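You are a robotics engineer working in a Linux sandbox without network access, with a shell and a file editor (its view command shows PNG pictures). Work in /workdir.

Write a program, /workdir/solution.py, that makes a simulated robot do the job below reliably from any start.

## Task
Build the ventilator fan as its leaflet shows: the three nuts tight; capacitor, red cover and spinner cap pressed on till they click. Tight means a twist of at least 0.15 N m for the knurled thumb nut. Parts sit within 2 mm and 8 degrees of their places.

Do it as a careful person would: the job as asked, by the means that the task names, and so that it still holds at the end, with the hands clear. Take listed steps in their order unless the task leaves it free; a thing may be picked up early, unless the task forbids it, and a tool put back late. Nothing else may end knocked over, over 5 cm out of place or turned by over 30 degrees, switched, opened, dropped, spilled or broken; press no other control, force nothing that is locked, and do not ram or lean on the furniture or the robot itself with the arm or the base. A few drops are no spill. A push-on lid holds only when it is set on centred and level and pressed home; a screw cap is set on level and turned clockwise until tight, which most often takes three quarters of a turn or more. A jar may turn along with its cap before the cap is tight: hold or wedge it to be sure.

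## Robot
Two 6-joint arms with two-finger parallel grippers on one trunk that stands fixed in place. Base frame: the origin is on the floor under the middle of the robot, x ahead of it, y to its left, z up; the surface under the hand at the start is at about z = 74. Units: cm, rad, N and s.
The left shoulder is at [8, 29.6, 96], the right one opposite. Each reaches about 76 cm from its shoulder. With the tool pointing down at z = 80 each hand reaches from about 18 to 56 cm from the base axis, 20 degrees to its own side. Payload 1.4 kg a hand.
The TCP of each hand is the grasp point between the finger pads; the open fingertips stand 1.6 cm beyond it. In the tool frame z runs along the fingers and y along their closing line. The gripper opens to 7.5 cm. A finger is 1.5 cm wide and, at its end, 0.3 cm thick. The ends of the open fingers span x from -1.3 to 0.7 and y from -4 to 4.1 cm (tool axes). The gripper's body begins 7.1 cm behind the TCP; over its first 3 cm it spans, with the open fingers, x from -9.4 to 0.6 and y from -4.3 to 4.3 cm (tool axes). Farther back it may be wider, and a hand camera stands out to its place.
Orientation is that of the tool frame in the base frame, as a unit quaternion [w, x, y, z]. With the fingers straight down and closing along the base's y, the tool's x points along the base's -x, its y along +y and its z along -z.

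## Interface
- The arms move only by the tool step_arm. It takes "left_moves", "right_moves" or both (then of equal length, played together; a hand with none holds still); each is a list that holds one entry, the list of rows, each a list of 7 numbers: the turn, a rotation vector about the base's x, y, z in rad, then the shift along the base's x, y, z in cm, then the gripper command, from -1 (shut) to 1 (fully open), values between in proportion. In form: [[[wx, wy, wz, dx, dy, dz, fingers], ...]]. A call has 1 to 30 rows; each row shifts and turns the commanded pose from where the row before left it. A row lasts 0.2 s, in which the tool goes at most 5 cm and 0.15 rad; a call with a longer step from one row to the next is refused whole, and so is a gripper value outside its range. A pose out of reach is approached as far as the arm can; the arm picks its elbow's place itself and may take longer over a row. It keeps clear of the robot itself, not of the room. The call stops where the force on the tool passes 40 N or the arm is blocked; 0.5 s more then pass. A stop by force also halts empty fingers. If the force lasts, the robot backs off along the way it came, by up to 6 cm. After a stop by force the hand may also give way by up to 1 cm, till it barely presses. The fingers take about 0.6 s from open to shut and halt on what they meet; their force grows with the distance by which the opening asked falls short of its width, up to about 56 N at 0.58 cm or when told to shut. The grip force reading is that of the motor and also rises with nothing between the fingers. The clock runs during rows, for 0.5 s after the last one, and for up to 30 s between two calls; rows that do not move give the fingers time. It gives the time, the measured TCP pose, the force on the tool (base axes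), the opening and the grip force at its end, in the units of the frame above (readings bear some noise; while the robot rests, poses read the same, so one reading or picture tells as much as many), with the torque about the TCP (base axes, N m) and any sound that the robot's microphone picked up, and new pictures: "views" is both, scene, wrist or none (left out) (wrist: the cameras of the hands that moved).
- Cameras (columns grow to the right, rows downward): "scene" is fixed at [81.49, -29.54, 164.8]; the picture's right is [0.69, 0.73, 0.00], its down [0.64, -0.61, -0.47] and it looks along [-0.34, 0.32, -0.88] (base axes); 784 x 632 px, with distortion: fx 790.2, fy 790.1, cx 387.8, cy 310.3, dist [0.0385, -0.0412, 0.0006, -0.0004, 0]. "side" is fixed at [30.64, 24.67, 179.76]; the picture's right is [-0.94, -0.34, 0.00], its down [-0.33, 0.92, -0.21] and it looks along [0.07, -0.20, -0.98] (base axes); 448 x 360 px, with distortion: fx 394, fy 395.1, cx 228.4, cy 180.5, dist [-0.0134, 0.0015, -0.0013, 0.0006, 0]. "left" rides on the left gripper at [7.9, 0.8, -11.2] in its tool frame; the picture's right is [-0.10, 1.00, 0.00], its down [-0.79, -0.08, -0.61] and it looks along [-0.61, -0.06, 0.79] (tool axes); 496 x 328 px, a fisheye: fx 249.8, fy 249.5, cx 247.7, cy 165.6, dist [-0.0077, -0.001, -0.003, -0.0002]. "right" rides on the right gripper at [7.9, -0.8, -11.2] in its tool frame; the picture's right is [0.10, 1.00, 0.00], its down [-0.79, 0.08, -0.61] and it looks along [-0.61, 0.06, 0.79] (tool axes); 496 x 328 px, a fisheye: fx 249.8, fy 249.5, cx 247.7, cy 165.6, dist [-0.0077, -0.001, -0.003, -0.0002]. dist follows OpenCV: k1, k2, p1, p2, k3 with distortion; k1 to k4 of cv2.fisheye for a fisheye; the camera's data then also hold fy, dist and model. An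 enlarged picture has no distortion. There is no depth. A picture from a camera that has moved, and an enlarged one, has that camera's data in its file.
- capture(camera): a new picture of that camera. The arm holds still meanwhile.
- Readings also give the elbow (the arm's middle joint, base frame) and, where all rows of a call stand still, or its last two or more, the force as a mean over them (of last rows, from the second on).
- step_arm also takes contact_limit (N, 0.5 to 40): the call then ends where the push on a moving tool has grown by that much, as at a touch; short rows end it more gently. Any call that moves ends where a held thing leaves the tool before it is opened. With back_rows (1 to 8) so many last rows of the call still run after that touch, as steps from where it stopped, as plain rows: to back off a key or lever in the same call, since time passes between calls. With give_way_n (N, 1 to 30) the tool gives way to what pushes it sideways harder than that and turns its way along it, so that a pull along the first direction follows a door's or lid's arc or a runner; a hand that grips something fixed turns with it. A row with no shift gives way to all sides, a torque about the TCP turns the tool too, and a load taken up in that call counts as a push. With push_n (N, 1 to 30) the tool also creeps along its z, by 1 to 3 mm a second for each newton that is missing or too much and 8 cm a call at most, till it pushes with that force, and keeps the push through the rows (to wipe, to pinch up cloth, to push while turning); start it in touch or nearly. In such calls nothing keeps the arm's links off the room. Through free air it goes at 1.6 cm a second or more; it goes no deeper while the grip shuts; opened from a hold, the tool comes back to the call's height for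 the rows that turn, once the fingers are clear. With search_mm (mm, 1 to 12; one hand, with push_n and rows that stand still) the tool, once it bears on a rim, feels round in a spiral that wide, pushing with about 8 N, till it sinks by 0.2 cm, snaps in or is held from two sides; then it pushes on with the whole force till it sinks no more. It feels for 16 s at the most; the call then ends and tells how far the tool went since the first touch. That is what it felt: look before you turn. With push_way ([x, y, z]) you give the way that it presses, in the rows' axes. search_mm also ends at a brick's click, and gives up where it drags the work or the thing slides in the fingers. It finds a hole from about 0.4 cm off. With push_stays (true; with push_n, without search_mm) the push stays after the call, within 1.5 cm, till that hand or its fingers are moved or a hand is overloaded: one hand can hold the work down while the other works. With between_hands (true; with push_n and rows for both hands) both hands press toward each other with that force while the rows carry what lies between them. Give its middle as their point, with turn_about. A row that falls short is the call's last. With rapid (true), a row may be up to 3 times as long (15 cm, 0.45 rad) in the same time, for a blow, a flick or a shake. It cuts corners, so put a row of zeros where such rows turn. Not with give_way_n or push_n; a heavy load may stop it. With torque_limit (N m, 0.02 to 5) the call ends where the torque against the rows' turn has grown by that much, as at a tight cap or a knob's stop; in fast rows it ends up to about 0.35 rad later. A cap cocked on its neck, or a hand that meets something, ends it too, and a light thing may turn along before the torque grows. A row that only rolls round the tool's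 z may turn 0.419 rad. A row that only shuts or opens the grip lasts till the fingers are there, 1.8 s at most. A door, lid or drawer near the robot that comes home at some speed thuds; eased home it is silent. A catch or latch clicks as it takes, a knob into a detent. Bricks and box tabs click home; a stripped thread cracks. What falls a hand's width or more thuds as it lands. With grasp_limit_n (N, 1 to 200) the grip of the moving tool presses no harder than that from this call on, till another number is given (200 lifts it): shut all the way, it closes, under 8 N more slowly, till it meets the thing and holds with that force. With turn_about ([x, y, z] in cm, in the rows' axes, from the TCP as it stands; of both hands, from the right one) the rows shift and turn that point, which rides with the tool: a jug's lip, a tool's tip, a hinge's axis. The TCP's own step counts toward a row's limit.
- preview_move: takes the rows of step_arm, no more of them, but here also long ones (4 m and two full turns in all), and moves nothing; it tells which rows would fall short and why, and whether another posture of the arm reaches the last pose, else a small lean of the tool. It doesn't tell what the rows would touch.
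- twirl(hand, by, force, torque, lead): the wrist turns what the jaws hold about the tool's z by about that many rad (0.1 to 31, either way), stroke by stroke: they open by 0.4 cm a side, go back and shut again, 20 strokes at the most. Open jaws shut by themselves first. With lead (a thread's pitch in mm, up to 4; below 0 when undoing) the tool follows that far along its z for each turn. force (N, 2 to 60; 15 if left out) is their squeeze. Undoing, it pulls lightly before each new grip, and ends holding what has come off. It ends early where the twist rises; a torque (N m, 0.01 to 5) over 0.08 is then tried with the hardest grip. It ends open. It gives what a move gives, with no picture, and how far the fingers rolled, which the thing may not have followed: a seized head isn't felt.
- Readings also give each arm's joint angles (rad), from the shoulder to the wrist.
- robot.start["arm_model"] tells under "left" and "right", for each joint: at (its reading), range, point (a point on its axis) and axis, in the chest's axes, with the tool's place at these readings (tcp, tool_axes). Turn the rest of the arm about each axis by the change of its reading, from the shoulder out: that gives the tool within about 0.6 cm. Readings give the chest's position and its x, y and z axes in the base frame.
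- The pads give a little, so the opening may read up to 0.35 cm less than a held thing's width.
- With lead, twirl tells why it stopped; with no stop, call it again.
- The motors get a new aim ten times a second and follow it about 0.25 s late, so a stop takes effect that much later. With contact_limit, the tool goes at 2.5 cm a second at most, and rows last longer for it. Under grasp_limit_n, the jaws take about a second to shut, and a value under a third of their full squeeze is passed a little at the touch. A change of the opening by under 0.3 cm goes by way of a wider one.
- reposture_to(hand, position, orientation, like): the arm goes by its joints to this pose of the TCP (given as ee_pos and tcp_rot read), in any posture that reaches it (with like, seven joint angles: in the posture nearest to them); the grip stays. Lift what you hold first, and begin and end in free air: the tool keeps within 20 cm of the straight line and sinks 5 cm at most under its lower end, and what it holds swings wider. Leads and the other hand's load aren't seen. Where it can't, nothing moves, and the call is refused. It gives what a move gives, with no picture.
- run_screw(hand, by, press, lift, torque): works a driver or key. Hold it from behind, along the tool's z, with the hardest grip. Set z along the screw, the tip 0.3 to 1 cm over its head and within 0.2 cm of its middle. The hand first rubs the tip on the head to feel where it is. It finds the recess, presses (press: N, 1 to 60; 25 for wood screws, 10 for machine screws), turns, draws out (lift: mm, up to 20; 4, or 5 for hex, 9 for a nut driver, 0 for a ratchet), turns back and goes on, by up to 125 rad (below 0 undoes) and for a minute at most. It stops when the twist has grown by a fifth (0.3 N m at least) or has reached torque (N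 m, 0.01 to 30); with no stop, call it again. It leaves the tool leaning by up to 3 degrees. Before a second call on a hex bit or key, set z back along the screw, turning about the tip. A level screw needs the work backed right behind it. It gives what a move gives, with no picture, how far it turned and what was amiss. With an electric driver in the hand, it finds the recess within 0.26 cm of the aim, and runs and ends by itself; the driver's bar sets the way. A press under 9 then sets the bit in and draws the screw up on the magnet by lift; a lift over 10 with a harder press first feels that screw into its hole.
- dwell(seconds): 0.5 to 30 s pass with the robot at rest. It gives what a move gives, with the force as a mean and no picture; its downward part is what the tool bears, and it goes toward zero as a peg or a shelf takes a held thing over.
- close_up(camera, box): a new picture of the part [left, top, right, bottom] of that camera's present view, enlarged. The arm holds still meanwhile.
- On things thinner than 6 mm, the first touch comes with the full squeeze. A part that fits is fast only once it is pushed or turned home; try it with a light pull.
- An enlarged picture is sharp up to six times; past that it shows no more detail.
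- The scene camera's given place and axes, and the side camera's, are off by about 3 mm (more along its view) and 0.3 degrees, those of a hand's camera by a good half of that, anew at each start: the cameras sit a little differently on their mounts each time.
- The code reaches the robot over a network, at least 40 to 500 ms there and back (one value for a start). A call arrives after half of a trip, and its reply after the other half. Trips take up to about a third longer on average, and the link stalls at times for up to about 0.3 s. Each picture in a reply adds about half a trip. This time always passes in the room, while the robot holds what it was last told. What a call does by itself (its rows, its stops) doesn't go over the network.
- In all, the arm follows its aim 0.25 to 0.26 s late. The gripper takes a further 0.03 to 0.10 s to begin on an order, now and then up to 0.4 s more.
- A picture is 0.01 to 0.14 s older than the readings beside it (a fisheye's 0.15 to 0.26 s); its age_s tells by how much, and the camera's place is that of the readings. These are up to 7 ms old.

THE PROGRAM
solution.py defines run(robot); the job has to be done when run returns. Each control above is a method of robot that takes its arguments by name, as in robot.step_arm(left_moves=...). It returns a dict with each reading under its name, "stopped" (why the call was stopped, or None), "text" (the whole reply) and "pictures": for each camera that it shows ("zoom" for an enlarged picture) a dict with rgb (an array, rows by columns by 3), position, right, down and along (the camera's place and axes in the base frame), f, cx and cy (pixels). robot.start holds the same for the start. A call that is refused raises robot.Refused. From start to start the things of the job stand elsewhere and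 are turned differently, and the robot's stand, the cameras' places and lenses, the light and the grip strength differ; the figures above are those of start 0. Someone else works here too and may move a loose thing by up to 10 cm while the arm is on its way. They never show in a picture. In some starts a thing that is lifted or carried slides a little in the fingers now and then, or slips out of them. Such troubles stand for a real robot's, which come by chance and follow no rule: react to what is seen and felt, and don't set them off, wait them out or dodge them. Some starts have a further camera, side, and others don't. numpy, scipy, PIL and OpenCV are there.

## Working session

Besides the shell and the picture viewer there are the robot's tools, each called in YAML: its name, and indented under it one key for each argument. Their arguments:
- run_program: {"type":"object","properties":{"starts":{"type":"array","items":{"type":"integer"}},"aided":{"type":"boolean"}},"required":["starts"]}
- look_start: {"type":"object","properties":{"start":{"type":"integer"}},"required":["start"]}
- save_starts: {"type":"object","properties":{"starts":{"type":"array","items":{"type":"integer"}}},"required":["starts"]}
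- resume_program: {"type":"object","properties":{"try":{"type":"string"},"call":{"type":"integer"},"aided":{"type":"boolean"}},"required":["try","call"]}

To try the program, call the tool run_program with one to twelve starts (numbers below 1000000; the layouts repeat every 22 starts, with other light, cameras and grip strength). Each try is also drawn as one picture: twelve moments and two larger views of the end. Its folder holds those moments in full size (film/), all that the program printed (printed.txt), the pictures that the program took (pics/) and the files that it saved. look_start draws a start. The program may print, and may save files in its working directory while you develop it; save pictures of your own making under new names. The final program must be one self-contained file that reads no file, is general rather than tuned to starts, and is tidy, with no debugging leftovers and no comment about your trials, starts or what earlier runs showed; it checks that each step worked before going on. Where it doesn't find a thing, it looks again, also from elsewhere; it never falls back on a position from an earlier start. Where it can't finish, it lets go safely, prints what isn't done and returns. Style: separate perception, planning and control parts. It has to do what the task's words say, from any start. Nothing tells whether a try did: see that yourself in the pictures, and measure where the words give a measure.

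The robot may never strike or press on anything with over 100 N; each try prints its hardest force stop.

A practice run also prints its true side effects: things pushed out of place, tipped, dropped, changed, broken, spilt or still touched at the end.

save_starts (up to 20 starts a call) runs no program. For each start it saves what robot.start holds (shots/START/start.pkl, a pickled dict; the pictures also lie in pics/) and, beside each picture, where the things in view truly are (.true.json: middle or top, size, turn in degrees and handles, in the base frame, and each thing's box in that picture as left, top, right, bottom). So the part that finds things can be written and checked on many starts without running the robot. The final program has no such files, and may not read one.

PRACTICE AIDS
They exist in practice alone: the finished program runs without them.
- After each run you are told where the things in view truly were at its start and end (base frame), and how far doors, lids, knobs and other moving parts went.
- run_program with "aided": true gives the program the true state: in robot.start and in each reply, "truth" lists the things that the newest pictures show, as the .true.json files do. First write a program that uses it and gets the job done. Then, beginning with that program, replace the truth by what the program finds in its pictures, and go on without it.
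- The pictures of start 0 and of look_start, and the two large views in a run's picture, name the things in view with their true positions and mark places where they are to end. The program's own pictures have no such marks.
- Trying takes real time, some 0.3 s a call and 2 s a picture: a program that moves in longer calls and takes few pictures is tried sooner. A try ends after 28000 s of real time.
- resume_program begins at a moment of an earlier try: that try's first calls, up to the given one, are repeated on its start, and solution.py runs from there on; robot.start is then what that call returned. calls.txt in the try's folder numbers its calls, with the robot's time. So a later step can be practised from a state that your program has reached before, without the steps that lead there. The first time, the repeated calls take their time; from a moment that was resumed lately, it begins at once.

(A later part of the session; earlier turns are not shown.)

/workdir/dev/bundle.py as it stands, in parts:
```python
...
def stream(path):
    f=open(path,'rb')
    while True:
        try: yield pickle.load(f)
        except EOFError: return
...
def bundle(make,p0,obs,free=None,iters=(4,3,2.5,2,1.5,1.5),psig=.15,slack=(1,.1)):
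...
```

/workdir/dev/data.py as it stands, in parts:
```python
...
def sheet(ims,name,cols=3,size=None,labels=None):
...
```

```bash
cd /workdir; cut -c1-175 runs/014_start132/trace.txt | grep -vE "fit frame" | sed -e 's/ frame \[/ f[/' | awk '/turn 2.[0-9]* False False/{c++; if(c%6!=1) next} 1' | grep -vE "fit nut"
```

```text
364 572 fit step:nut
364 572  take Fitting L nut[49.5 37.  74. ] cost 1.0 tilt0 w2.2 o3.8
367 581   fit board s0.51 sh0.89 d [-0.25  0.04 -0.11] [0.1 0.  0.2] chi2
372 587   close_in 4 [0.14 0.01 0.03] 0.3
375 590  held w2.04 [-0.05 -0.04 -0.15 -0.01  0.01  0.  ]
375 590  set_in Fitting L nut[49.3 37.  75.1] cost 1.9 tilt0 w2.2 o3.8
377 598   pass_gate 0.93 0.45
383 605    close_in 4 [-0.01  0.01 -0.06] 0.1
384 606    lower 0.45 -> True
384 606      h 0.56 F [0.6, 0.2, 2.8]
384 606  let_go L
386 610  screw_on
394 623    close_in 6 [0.09 0.03 0.18] 0.6
394 623   reach_nut -> 2.79
395 627   turn 2.79 False False turns 0.44 w2.07 T [-0.33, -0.09, 0.03] F [0.9, -2.2, 2.8] e [-0.02  0.11  0.12] f[39.15  0.09] -25.4
411 670   turn 2.79 False False turns 3.10 w2.08 T [0.06, -0.03, 0.03] F [1.4, -2.8, -0.1] e [-0.25  0.06  0.01] f[39.13  0.08] -25.4
426 713   turn 2.79 False False turns 5.75 w2.06 T [0.14, -0.02, 0.03] F [1.3, -1.5, 0.4] e [-0.2   0.01  0.05] f[39.15  0.07] -25.3
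429 724   turn 2.00 True False turns 6.07 w2.07 T [-0.15, -0.25, 0.19] F [-0.2, -0.3, 0.6] e [-0.07  0.05 -0.16] f[39.13  0.07] -25.3
434 731   !! step_arm stopped in row 4 (left hand): the torque grew by the amount asked; the commanded pose is now the measured one
435 732   turn 2.00 True True turns 6.09 w2.02 T [-0.01, 0.11, -0.08] F [-2.4, 1.3, -2.8] e [-0.    0.09 -0.33] f[39.13  0.08] -25.2
439 737   !! step_arm stopped in row 4 (left hand): the torque grew by the amount asked; the commanded pose is now the measured one
440 738   turn 2.00 True True turns 6.10 w2.02 T [-0.04, 0.01, -0.09] F [9.4, -8.6, -2.1] e [ 0.05  0.01 -0.16] f[39.12  0.05] -25.2
442 740 DONE nut cpu 4
442 740 fit step:nut
442 740  take Fitting L nut[55.7 19.9 75.2] cost 1.1 tilt0 w2.2 o3.8
447 751   close_in 3 [ 0.15  0.03 -0.  ] 0.6
450 753  held w2.04 [ 0.02  0.04 -0.01 -0.01  0.01 -0.  ]
450 753  set_in Fitting L nut[55.1 20.2 75.8] cost 2.2 tilt0 w2.2 o3.8
451 759   pass_gate 0.93 0.45
458 766    close_in 5 [0.07 0.09 0.16] 0.3
459 768    lower 0.45 -> True
459 768      h 0.58 F [7.4, -4.7, 2.0]
459 768  let_go L
461 770  screw_on
469 782    close_in 6 [-0.04  0.01 -0.07] 0.4
469 782   reach_nut -> 1.40
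470 785   turn 1.40 False False turns 0.22 w2.06 T [-0.08, -0.14, 0.05] F [-12.7, 8.9, 1.8] e [0.1  0.02 0.08] f[39.26  0.09] -25.1
479 798   close_in 6 [-0.08 -0.16  0.12] 0.5
480 800   turn 1.40 False False turns 0.44 w2.03 T [0.12, -0.03, 0.06] F [-10.8, 8.0, 1.3] e [ 0.03 -0.07  0.33] f[39.19  0.01] -25.3
489 814   close_in 7 [0.05 0.04 0.13] 0.5
490 816   turn 1.40 False False turns 0.66 w2.03 T [-0.02, -0.06, -0.01] F [-13.0, 8.4, 0.4] e [ 0.1  -0.01  0.36] f[39.19  0.01] -25.3
499 830   close_in 7 [ 0.02 -0.11  0.1 ] 0.7
500 833   turn 1.40 False False turns 0.88 w2.05 T [0.04, -0.21, 0.05] F [-13.6, 9.8, 1.0] e [ 0.03 -0.05  0.1 ] f[39.19  0.01] -25.3
509 846   close_in 6 [0.09 0.06 0.06] 0.5
510 848   turn 1.40 False False turns 1.10 w2.07 T [-0.19, -0.11, 0.06] F [-4.4, 4.4, 1.2] e [0.17 0.02 0.18] f[39.18 -0.03] -25.3
513 855   turn 1.40 False False turns 1.33 w2.06 T [-0.15, -0.23, 0.04] F [-14.2, 10.2, 0.6] e [ 0.2  -0.08  0.15] f[39.18 -0.03] -25.3
515 859   turn 1.40 False False turns 1.55 w2.05 T [0.05, -0.03, 0.02] F [9.2, -6.3, 0.8] e [0.03 0.07 0.05] f[39.18 -0.03] -25.3
518 865   turn 1.40 False False turns 1.77 w2.13 T [0.32, 0.26, 0.09] F [13.4, -10.4, 0.4] e [ 0.09 -0.    0.11] f[39.23  0.04] -25.2
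520 870   turn 1.40 False False turns 1.99 w2.07 T [0.13, 0.08, -0.03] F [5.0, -3.3, -0.6] e [ 0.15  0.14 -0.01] f[39.23  0.04] -25.2
522 874   turn 1.40 False False turns 2.21 w2.04 T [0.17, 0.11, 0.0] F [4.9, -3.3, 0.0] e [-0.05 -0.03  0.  ] f[39.23  0.04] -25.2
526 881   turn 1.40 False False turns 2.43 w2.07 T [0.07, 0.06, 0.1] F [12.2, -9.3, 0.0] e [ 0.   -0.    0.02] f[39.19  0.08] -25.2
529 887   turn 1.40 False False turns 2.65 w2.05 T [0.33, 0.28, -0.04] F [13.5, -8.0, 1.5] e [-0.2   0.1  -0.25] f[39.19  0.08] -25.2
531 892   turn 1.40 False False turns 2.87 w2.06 T [0.03, -0.11, 0.04] F [-5.4, 4.0, -0.4] e [-0.08  0.01 -0.01] f[39.19  0.08] -25.2
534 898   turn 1.40 False False turns 3.09 w2.04 T [-0.1, -0.39, 0.09] F [-14.7, 9.1, -0.2] e [-0.03 -0.1   0.07] f[39.19  0.02] -25.3
536 904   turn 1.40 False False turns 3.31 w2.02 T [-0.08, -0.3, 0.05] F [-14.2, 10.2, 0.3] e [0.02 0.02 0.01] f[39.19  0.02] -25.3
538 909   turn 1.40 False False turns 3.53 w2.07 T [0.07, -0.11, 0.03] F [-5.3, 3.6, -0.7] e [-0.   -0.11  0.01] f[39.19  0.02] -25.3
541 914   turn 1.40 False False turns 3.75 w2.06 T [0.11, -0.04, 0.03] F [-6.6, 3.9, -1.0] e [-0.09 -0.03 -0.03] f[39.19 -0.01] -25.4
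543 919   turn 1.40 False False turns 3.97 w2.07 T [-0.28, -0.19, 0.04] F [-6.8, 4.2, 0.3] e [ 0.03 -0.03 -0.04] f[39.19 -0.01] -25.4
545 924   turn 1.40 False False turns 4.20 w2.04 T [0.1, -0.2, 0.05] F [-5.8, 3.5, 0.1] e [-0.09 -0.11 -0.03] f[39.19 -0.01] -25.4
548 930   turn 1.40 False False turns 4.42 w2.06 T [-0.02, -0.14, 0.03] F [4.1, -3.8, -0.2] e [-0.02 -0.05 -0.09] f[39.26  0.  ] -25.3
550 935   turn 1.40 False False turns 4.64 w2.08 T [0.27, 0.17, 0.01] F [13.8, -9.9, 0.6] e [ 0.03  0.03 -0.28] f[39.26  0.  ] -25.3
552 940   turn 1.40 False False turns 4.86 w2.05 T [-0.07, -0.18, 0.02] F [-7.4, 4.4, -0.3] e [-0.01 -0.05 -0.11] f[39.26  0.  ] -25.3
555 946   turn 1.40 False False turns 5.08 w2.04 T [-0.1, -0.18, 0.03] F [-5.6, 4.5, -0.3] e [-0.01 -0.01 -0.05] f[39.27  0.06] -25.3
557 951   turn 1.40 False False turns 5.30 w2.04 T [0.05, -0.13, 0.06] F [-1.9, 1.7, 0.1] e [-0.03 -0.02  0.02] f[39.27  0.06] -25.3
560 957   turn 1.40 False False turns 5.52 w2.07 T [-0.02, -0.41, 0.12] F [-14.6, 10.0, 0.0] e [ 0.07 -0.05  0.02] f[39.27  0.06] -25.3
564 965   turn 1.40 True False turns 5.74 w2.06 T [0.16, 0.14, 0.06] F [13.1, -8.8, 0.4] e [-0.12  0.   -0.19] f[39.26 -0.07] -25.4
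568 973   turn 1.40 True False turns 5.96 w2.07 T [0.08, -0.05, 0.05] F [-3.4, 2.3, 0.0] e [ 0.11 -0.08 -0.03] f[39.21 -0.03] -25.5
571 981   !! step_arm stopped in row 9 (left hand): the torque grew by the amount asked; the commanded pose is now the measured one
572 982   turn 1.40 True True turns 6.09 w2.05 T [-0.15, -0.02, -0.06] F [1.2, 0.3, -0.7] e [ 0.12 -0.01 -0.13] f[39.24  0.02] -25.5
576 987   !! step_arm stopped in row 4 (left hand): the torque grew by the amount asked; the commanded pose is now the measured one
577 988   turn 1.40 True True turns 6.10 w2.02 T [-0.12, -0.04, -0.09] F [-0.4, 1.3, -1.7] e [ 0.15  0.16 -0.35] f[39.29  0.02] -25.4
579 991 DONE nut cpu 7
579 991 fit step:nut
579 991  take Errand L nut[69.4 21.4 74. ] cost 1.2 tilt40 w2.2 o3.8
587 1005   close_in 5 [-0.13  0.1  -0.03] 0.6
591 1009  held w2.07 [ 0.15  0.02  0.   -0.01 -0.02 -0.01]
591 1009  put_down L [44.  41.5 74. ]
595 1016   close_in 2 [ 0.19 -0.09  0.08] 0.6
596 1018   let_go L
599 1021  take Fitting L nut[44.2 41.6 74.1] cost 0.2 tilt0 w2.2 o3.8
604 1030   close_in 3 [-0.   -0.09  0.03] 0.2
607 1032  held w2.07 [-0.08  0.04 -0.04  0.    0.01 -0.  ]
607 1032  set_in Fitting L nut[44.  41.7 75.3] cost 1.2 tilt0 w2.2 o3.8
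608 1037   pass_gate 0.93 0.45
616 1046    close_in 6 [-0.01 -0.02 -0.02] 0.8
617 1047    lower 0.45 -> True
617 1047      h 0.43 F [-1.2, 1.4, 1.5]
617 1047  let_go L
619 1050  screw_on
626 1066    close_in 4 [ 0.05 -0.03 -0.09] 0.4
626 1066   reach_nut -> 2.79
640 1104   turn 2.79 False False turns 2.66 w2.03 T [0.31, -0.01, 0.04] F [2.2, 2.8, 0.0] e [0.23 0.   0.06] f[39.24  0.17] -25.9
654 1144   turn 2.79 False False turns 5.31 w2.06 T [0.3, -0.04, 0.02] F [2.4, 3.5, -0.2] e [0.2  0.01 0.16] f[39.2   0.23] -25.9
659 1161   turn 2.00 True False turns 6.07 w2.07 T [0.22, 0.07, 0.18] F [-2.4, -3.8, 0.6] e [0.19 0.18 0.19] f[39.22  0.22] -25.9
663 1167   !! step_arm stopped in row 4 (right hand): the torque grew by the amount asked; the commanded pose is now the measured one
664 1168   turn 2.00 True True turns 6.10 w2.04 T [0.04, -0.06, -0.05] F [3.3, 4.3, -2.3] e [ 0.09  0.05 -0.2 ] f[39.24  0.21] -26.0
668 1172   !! step_arm stopped in row 4 (right hand): the torque grew by the amount asked; the commanded pose is now the measured one
669 1173   turn 2.00 True True turns 6.11 w2.04 T [0.18, -0.2, -0.12] F [-0.4, -1.0, -0.3] e [ 0.18  0.   -0.1 ] f[39.24  0.17] -26.1
678 1185   close_in 5 [-0.05 -0.07  0.08] 0.3
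678 1185  reach_nut -> 2.79
687 1198  probe -48:0.24 6:0.31 63:0.36 54:0.42 44:0.49 42:0.40 36:0.35 40:0.42 w 2.08 55.8 frame -26.0
695 1209  close_in 5 [ 0.03  0.07 -0.06] 0.3
704 1222  probe 86:0.40 129:0.38 158:0.27 84:0.49 50:0.46 33:0.40 125:0.52 78:0.44 w 2.04 55.7 frame -26.1
717 1241  probe 62:0.38 114:0.56 125:0.33 97:0.50 75:0.37 33:0.47 -155:0.30 79:0.07 w 1.94 56.0 frame -26.0
728 1258  !! step_arm stopped in row 4 (right hand): the held thing left the tool; the commanded pose is now the measured one
729 1259  probe 143:0.45 94:0.43 132:0.35 114:0.50 83:0.35 14:0.26 -18:-0.04 -32:0.01 w 0.03 39.2 frame -26.1
733 1265  frame -25.8
734 1266 DONE nut cpu 12
734 1266 fit step:collar
734 1266  take Fitting L collar[36.  17.4 74. ] cost 0.1 tilt0 w1.8 o3.4
737 1276   fit collar s0.61 sh1.00 d [ 0.   -0.25 -0.15] [ 0.1 -0.   0. ] chi1
741 1282   close_in 4 [-0.01  0.02  0.16] 0.2
744 1284   fit collar s0.37 sh0.74 d [ 0.13 -0.06  0.04] [ 0.3  1.  -0. ] chi1
744 1284  held w1.67 [-0.14  0.06 -0.2  -0.01 -0.02 -0.  ]
744 1284  set_in Fitting L collar[35.7 17.2 75.5] cost 1.1 tilt0 w1.8 o3.4
745 1288   pass_gate 3.73 0.00
746 1288    fit collar s0.49 sh0.74 d [ 0.05 -0.07 -0.16] [ 0.6  0.5 -0. ] chi2
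748 1288    fit rotor s0.41 sh0.42 d [-0.01 -0.    0.  ] [ 0.1 -0.1  0. ] chi0
752 1295    close_in 4 [ 0.04 -0.02  0.14] 0.4
753 1296     wiggle 6
754 1300     wiggle 9
755 1304    lower 0.00 -> False
755 1304      h 3.60 F [-1.3, 1.1, 1.4]
757 1305    fit collar s0.50 sh0.74 d [ 0.01 -0.02 -0.03] [-0.  -0.1  0. ] chi0
759 1305    fit rotor s0.37 sh0.42 d [-0. -0.  0.] [ 0.  -0.1  0. ] chi0
763 1312    close_in 4 [-0.07 -0.04  0.05] 0.4
766 1316     wiggle 6
767 1320    lower 0.00 -> True
767 1320      h -0.16 F [0.1, 1.2, -0.5]
767 1320  let_go L
771 1323    fit collar s0.51 sh0.85 d [ 0.01 -0.02  0.03] [-0.5 -0.4  0. ] chi0
771 1323   misfit -> 0.03 0.01
771 1323  secure -> True
771 1323 DONE collar cpu 14
771 1323 fit step:propeller
771 1323  take Errand R propeller[65.1  4.3 74. ] cost 1.4 tilt45 w3.0 o4.6
774 1334   fit propeller s0.38 sh1.00 d [-0.36  0.03  0.03] [ 0.  -0.1 -0.1] chi0
777 1338   close_in 3 [ 0.08  0.03 -0.01] 0.2
780 1341   fit propeller s0.40 sh0.92 d [ 0.07 -0.08  0.07] [-0.  -0.3  0. ] chi1
780 1341  held w2.86 [-0.04  0.14 -0.06  0.    0.    0.  ]
780 1341  put_down R [ 39.5 -21.5  74. ]
782 1346   fit propeller s0.41 sh0.92 d [0.01 0.01 0.  ] [ 0.1 -0.1 -0.1] chi0
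785 1350   close_in 3 [ 0.07 -0.02 -0.05] 0.0
786 1351   let_go R
789 1354   fit propeller s0.41 sh1.00 d [0.72 0.17 0.26] [ 0.1 -0.3 -0. ] chi8
789 1354  take Fitting R propeller[ 40.  -21.4  74.1] cost 0.0 tilt0 w3.0 o4.6
791 1358   fit propeller s0.52 sh0.94 d [-0.01 -0.   -0.01] [-0.   0.  -0.1] chi0
794 1363   close_in 3 [-0.09 -0.08 -0.08] 0.2
797 1366   fit propeller s0.45 sh0.82 d [ 0.11 -0.07  0.02] [-0.1  0.1  0.1] chi1
797 1366  held w2.85 [ 0.06  0.06  0.06  0.   -0.    0.  ]
797 1366  set_in Fitting R propeller[ 39.8 -21.5  75.3] cost 1.1 tilt0 w3.0 o4.6
798 1370   pass_gate 2.83 0.00
799 1370    fit propeller s0.44 sh0.83 d [-0.02 -0.01 -0.02] [-0.4  0.3 -0. ] chi0
801 1370    fit rotor s0.00 sh0.00 d [0. 0. 0.] [0. 0. 0.] chi0
805 1377    close_in 4 [ 0.05 -0.01 -0.06] 0.2
808 1381    lower 0.00 -> True
808 1381      h 0.16 F [2.3, 3.1, -0.1]
808 1381  let_go R
812 1384    fit propeller s0.46 sh0.93 d [ 0.01 -0.03  0.01] [ 0.4 -0.4  0.1] chi0
812 1384   misfit -> 0.01 0.01
812 1384  secure -> True
812 1384 DONE propeller cpu 17
812 1384 fit step:spinner cap
812 1384  take Errand L cap[61.3 36.  74. ] cost 3.5 tilt34 w2.2 o3.8
815 1394   fit spinner cap s0.63 sh0.62 d [ 0.01 -0.19  0.  ] [ 0. -0.  0.] chi0
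815 1394   fit spinner cap s0.22 sh1.00 d [-0.62 -0.51 -0.01] [ 0. -0. -0.] chi2
815 1394   fit spinner cap s0.73 sh0.64 d [-0.03 -0.4   0.12] [ 0.1  0.  -0. ] chi1
821 1403   close_in 5 [-0.07  0.3  -0.77] 1.0
824 1408   SETBACK the left arm cannot reach that far
824 1408 recover 
825 1411  find_frame False
825 1411 fit step:spinner cap
825 1411  take Errand L cap[61.3 35.8 74. ] cost 5.4 tilt30 w2.2 o3.2
827 1414   fit spinner cap s0.68 sh0.70 d [0.47 0.13 0.17] [ 0.2 -0.  -0. ] chi6
833 1423   close_in 5 [-0.15  0.2  -0.7 ] 0.6
837 1430   SETBACK the fingers missed the spinner cap
837 1430 recover 
838 1433  find_frame False
838 1433 fit step:spinner cap
838 1433  reconsider cap[61.7 36.  74.1]
838 1433   hover [61.69 35.99 75.05] 22 0.00
841 1436    fit spinner cap s0.66 sh1.00 d [-0.01  0.01  0.02] [0. 0. 0.] chi0
841 1436    fit spinner cap s0.36 sh1.00 d [-0.08 -0.01 -0.  ] [-0. -0. -0.] chi0
841 1436    fit spinner cap s0.69 sh1.00 d [-0.08 -0.    0.12] [ 0.1 -0.  -0. ] chi0
841 1436   search L [61.69 35.99 75.05] 6 [spinner cap] -> [cap[61.5 36.2 74. ]]
841 1436  take Errand L cap[61.5 36.2 74. ] cost 4.0 tilt30 w2.2 o3.8
843 1441   fit spinner cap s0.72 sh0.72 d [-0.06 -0.41  0.12] [ 0.1 -0.  -0. ] chi2
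848 1449   close_in 5 [-0.23  0.23 -0.8 ] 1.5
852 1455   SETBACK the fingers missed the spinner cap
852 1455 recover 
853 1458  find_frame False
```

```bash
cd /workdir && export OPENBLAS_NUM_THREADS=1; ls -l --time-style=full-iso runs/014_start132/state* runs/014_start132/solution.py | awk '{print $7,$9}' | cut -c1-8,20-; python - <<'E'
exec(open('/workdir/dev/bundle.py').read())
fs=sorted(glob.glob('runs/014_start132/pics/*_zoom.png'));print(len(fs))
sheet([cv2.imread(f)[...,::-1] for f in fs[-6:]],'a',3,400)
R=list(stream('runs/014_start132/replies.pkl'))
for n in range(814,825):
    c,k,r=R[n-365]
    if c=='step_arm': m=np.array(k['left_moves'][0]) if 'left_moves' in k else None;print(n,None if m is None else m[:,3:6].sum(0),r['left_ee_pos'],r['left_ft_force'],r['left_gripper_width'],r['left_joint angles'])
job=None
E
```

```text
00:07:50runs/014_start132/solution.py
00:27:35runs/014_start132/state_s12_442.pkl
00:37:27runs/014_start132/state_s13_579.pkl
00:51:16runs/014_start132/state_s14_734.pkl
00:53:53runs/014_start132/state_s15_771.pkl
00:55:45runs/014_start132/state_s16_812.pkl
78
814 [ 40.39   2.46 -25.4 ] [61.04, 32.47, 79.72] [-2.5, 1.0, 0.5] 3.75 [0.056, 1.286, 0.0, 0.529, 1.208, 2.154, 1.443]
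816 [0.09 0.13 0.28] [61.0, 32.6, 79.83] [-11.9, 0.2, 1.4] 3.17 [0.03, 1.335, 0.0, 0.412, 1.283, 2.073, 1.428]
817 [ 0.27  1.49 -2.72] [61.2, 34.0, 77.12] [4.6, -0.8, 1.0] 3.17 [0.003, 1.36, 0.0, 0.469, 1.19, 2.073, 1.391]
818 [ 0.09  0.23 -0.45] [61.54, 34.16, 77.09] [-4.6, -0.4, 1.2] 3.17 [-0.002, 1.374, 0.0, 0.44, 1.192, 2.066, 1.384]
819 [-0.15  0.13 -0.47] [61.5, 34.19, 77.07] [3.7, -0.6, 3.7] 3.16 [-0.002, 1.358, 0.0, 0.476, 1.171, 2.066, 1.381]
820 [-0.09  0.13 -0.42] [61.44, 34.22, 77.01] [3.5, -1.0, 4.8] 3.16 [-0.002, 1.337, 0.0, 0.518, 1.145, 2.066, 1.377]
821 [-0.06  0.13 -0.44] [61.43, 34.24, 76.98] [3.6, -1.8, 5.3] 3.16 [-0.002, 1.326, 0.0, 0.543, 1.127, 2.066, 1.374]
822 [0. 0. 0.] [61.5, 34.3, 76.75] [-2.6, -1.4, 3.5] 1.67 [-0.003, 1.318, 0.0, 0.569, 1.103, 2.066, 1.374]
823 [0. 0. 0.] [61.43, 34.26, 76.89] [4.9, 0.5, 1.3] 3.15 [-0.002, 1.312, 0.0, 0.574, 1.103, 2.07, 1.372]
824 [-0.56 -2.08  3.21] [60.43, 32.81, 78.45] [-10.4, 1.1, 0.0] 3.15 [0.023, 1.363, 0.0, 0.405, 1.292, 2.065, 1.422]
```

View /workdir/v/a.jpg

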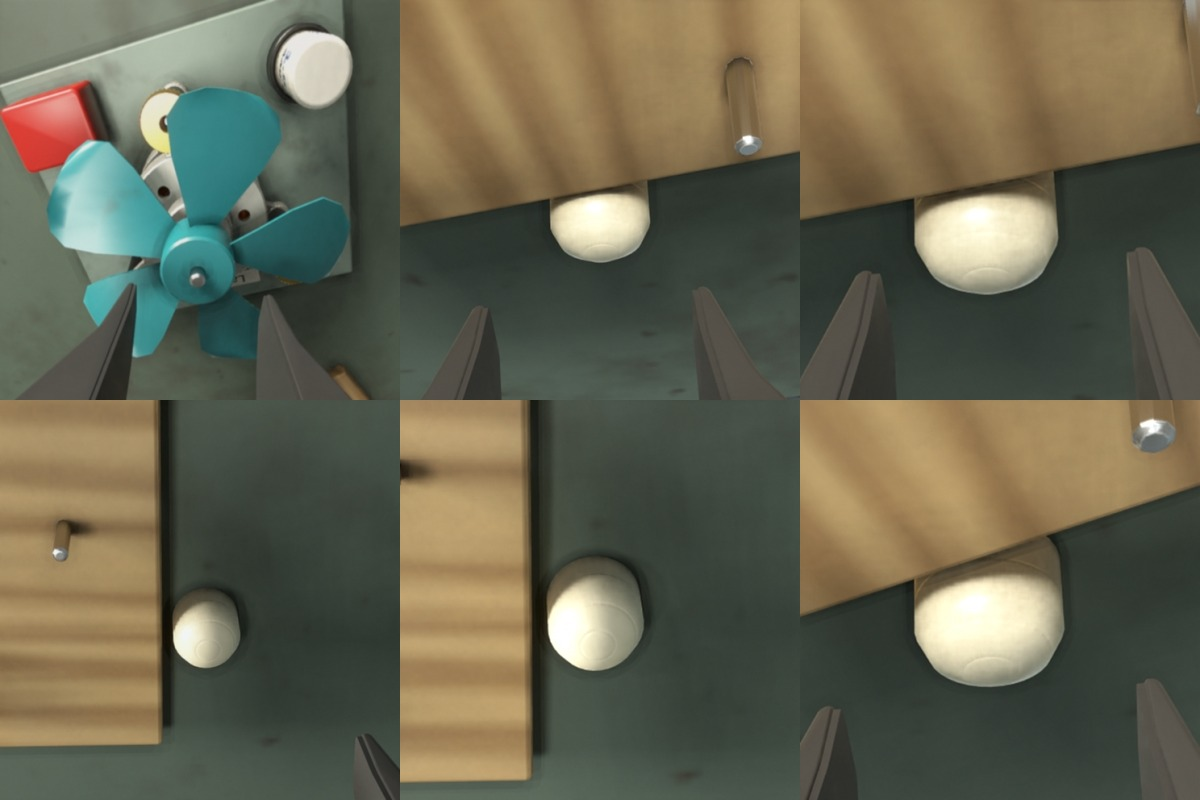

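```bash
cd /workdir && cat > dev/tr.sh <<'E'
#!/bin/bash
# tr.sh run from to
awk -v a=$2 -v b=$3 '$1+0>=a && $1+0<=b && /^[0-9]/' /workdir/runs/$1/trace.txt | grep -vE "fit frame|find_frame False|recover $|  hover " | sed -E 's/^([0-9]+) [0-9]+ +/\1 /; s/ +/ /g; s/\[ /[/g' | cut -c1-${4:-150}
E
chmod +x dev/tr.sh; grep -n SETBACK runs/013*/trace.txt | sed 's/runs.013_start//; s/.trace.txt:[0-9]*:/ /' | cut -c1-70 | uniq -f3 | tr '\n' '|'; echo; echo ==141; dev/tr.sh 013_start141 140 190; echo ==144; dev/tr.sh 013_start144 135 200 | head -60
```

```text
136 400 605   SETBACK no good grip on the bearing|136 435 667   SETBACK no good grip on the end shield|139 543 791   SETBACK the nut is not where it was|140 471 643   SETBACK the end shield slipped out of the fingers|143 122 192   SETBACK no good grip on the fuse carrier|143 145 228   SETBACK the fuse carrier is not where it was|143 150 238   SETBACK no good grip on the fuse carrier|143 151 241  SETBACK no way to take the fuse carrier|144 227 332   SETBACK no good grip on the fuse carrier|144 230 338   SETBACK the fuse carrier is not where it was|144 234 344  SETBACK no way to take the fuse carrier|145 76 130   SETBACK the bearing is not where it was|145 329 523   SETBACK the fingers missed the bearing|145 333 531   SETBACK no good grip on the bearing|148 387 715   SETBACK the fingers missed the bearing|148 402 743  SETBACK no way to take the bearing|
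==141
143 close_in 3 [-2.53 -1.89 -6.91] 4.2
144 wiggle 6
145 wiggle 9
146 lower 0.85 -> False
146 h 14.69 F [-2.6, 5.9, -2.9]
146 push 14 2.40
148 z 84.80 F [1.3, -1.0, 0.7]
148 press_in -> False
152 fit capacitor s0.44 sh0.78 d [0.01 0.02 0.02] [0.1 -0.1 -0. ] chi0
156 close_in 3 [-2.54 -1.61 -3.95] 3.9
157 wiggle 6
158 wiggle 9
159 lower 0.85 -> False
159 h 5.10 F [3.3, -6.2, -1.8]
159 push 14 2.40
161 z 78.64 F [0.7, -1.5, 4.5]
161 push 22 2.40
163 z 78.54 F [0.3, -0.8, 8.6]
163 push 30 2.40
165 z 78.51 F [1.6, -3.4, 10.5]
165 press_in -> True
165 let_go L
170 fit capacitor s0.16 sh0.63 d [0.1 -0.06 -1.12] [-3.7 -0.2 -0.2] chi12
170 misfit -> None
170 secure -> False
170 survey
181 Traceback (most recent call last):
==144
135 lower 0.85 -> False
135 h 1.31 F [3.7, 4.7, 1.8]
135 push 14 2.40
137 z 80.00 F [-2.0, -2.9, 7.2]
137 press_in -> False
140 fit capacitor s0.53 sh0.82 d [0.02 0. 0.02] [0.5 -0.1 0. ] chi0
145 close_in 4 [0.08 0.05 0.04] 0.4
146 wiggle 6
147 lower 0.85 -> True
147 h 0.57 F [2.9, 4.6, 0.5]
147 push 14 2.40
148 !! step_arm None heard: snap
149 z 78.61 F [-2.4, -1.3, 7.0]
149 press_in -> True
149 let_go R
154 fit capacitor s0.51 sh0.78 d [0.02 0. -0.01] [-0.5 -0.8 -0. ] chi0
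154 misfit -> -0.01 0.02
154 secure -> True
154 DONE capacitor cpu 26
154 fit step:fuse carrier
154 take Errand L carrier[68.7 16.1 73.9] cost 1.8 tilt44 w1.2 o2.8
157 fit fuse carrier s0.41 sh1.00 d [0.23 -0.15 0.01] [0. -0. 0.4] chi0
161 close_in 4 [0. -0.12 -0.1 ] 0.4
164 fit fuse carrier s0.46 sh0.81 d [0.14 -0.05 0.01] [-0.5 0.9 -0.6] chi3
164 held w1.10 [-0.12 0.09 0.07 -0. -0.02 0.01]
164 put_down L [35. 43. 73.94]
166 fit fuse carrier s0.55 sh0.82 d [0.01 0. 0. ] [0.1 -0.2 -0.1] chi0
168 close_in 2 [0.07 -0.06 0.07] 0.5
169 let_go L
172 fit fuse carrier s0.53 sh1.00 d [0.19 0.22 0.1 ] [0.2 0.1 0.9] chi1
172 take Errand L carrier[35.1 43.1 74. ] cost 0.4 tilt14 w1.2 o2.8
174 fit fuse carrier s0.64 sh1.00 d [-0.32 -0.01 -0.14] [0.6 0.4 -0.2] chi3
178 close_in 4 [0.12 0.03 0.07] 0.3
181 fit fuse carrier s0.53 sh0.60 d [-0.03 -0.08 -0.01] [-0.7 1.7 0.1] chi1
181 held w1.11 [-0.13 0.07 -0.07 -0.01 -0.03 -0. ]
181 put_down L [35. 43. 73.94]
183 fit fuse carrier s0.54 sh0.60 d [0.01 0. -0.01] [0.3 0.1 -0. ] chi0
186 close_in 3 [-0.01 0.02 0.08] 0.3
187 let_go L
190 fit fuse carrier s0.61 sh1.00 d [-0.01 0.05 -0.04] [0.9 0.5 0.1] chi2
190 take Errand L carrier[35. 43. 73.9] cost 0.4 tilt14 w1.2 o2.8
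192 fit fuse carrier s0.58 sh1.00 d [0.06 -0.09 -0.07] [0.8 0.4 -0.2] chi2
195 close_in 3 [-0.14 -0.08 -0.12] 0.4
198 fit fuse carrier s0.55 sh0.63 d [0.12 0.01 0.08] [-0.4 1.4 0.1] chi2
198 held w1.09 [-0.01 0.07 0.03 -0.01 -0.03 0. ]
198 put_down L [35. 43. 73.94]
200 fit fuse carrier s0.54 sh0.63 d [0.02 0.01 -0.02] [0.3 -0.1 0.1] chi0
```

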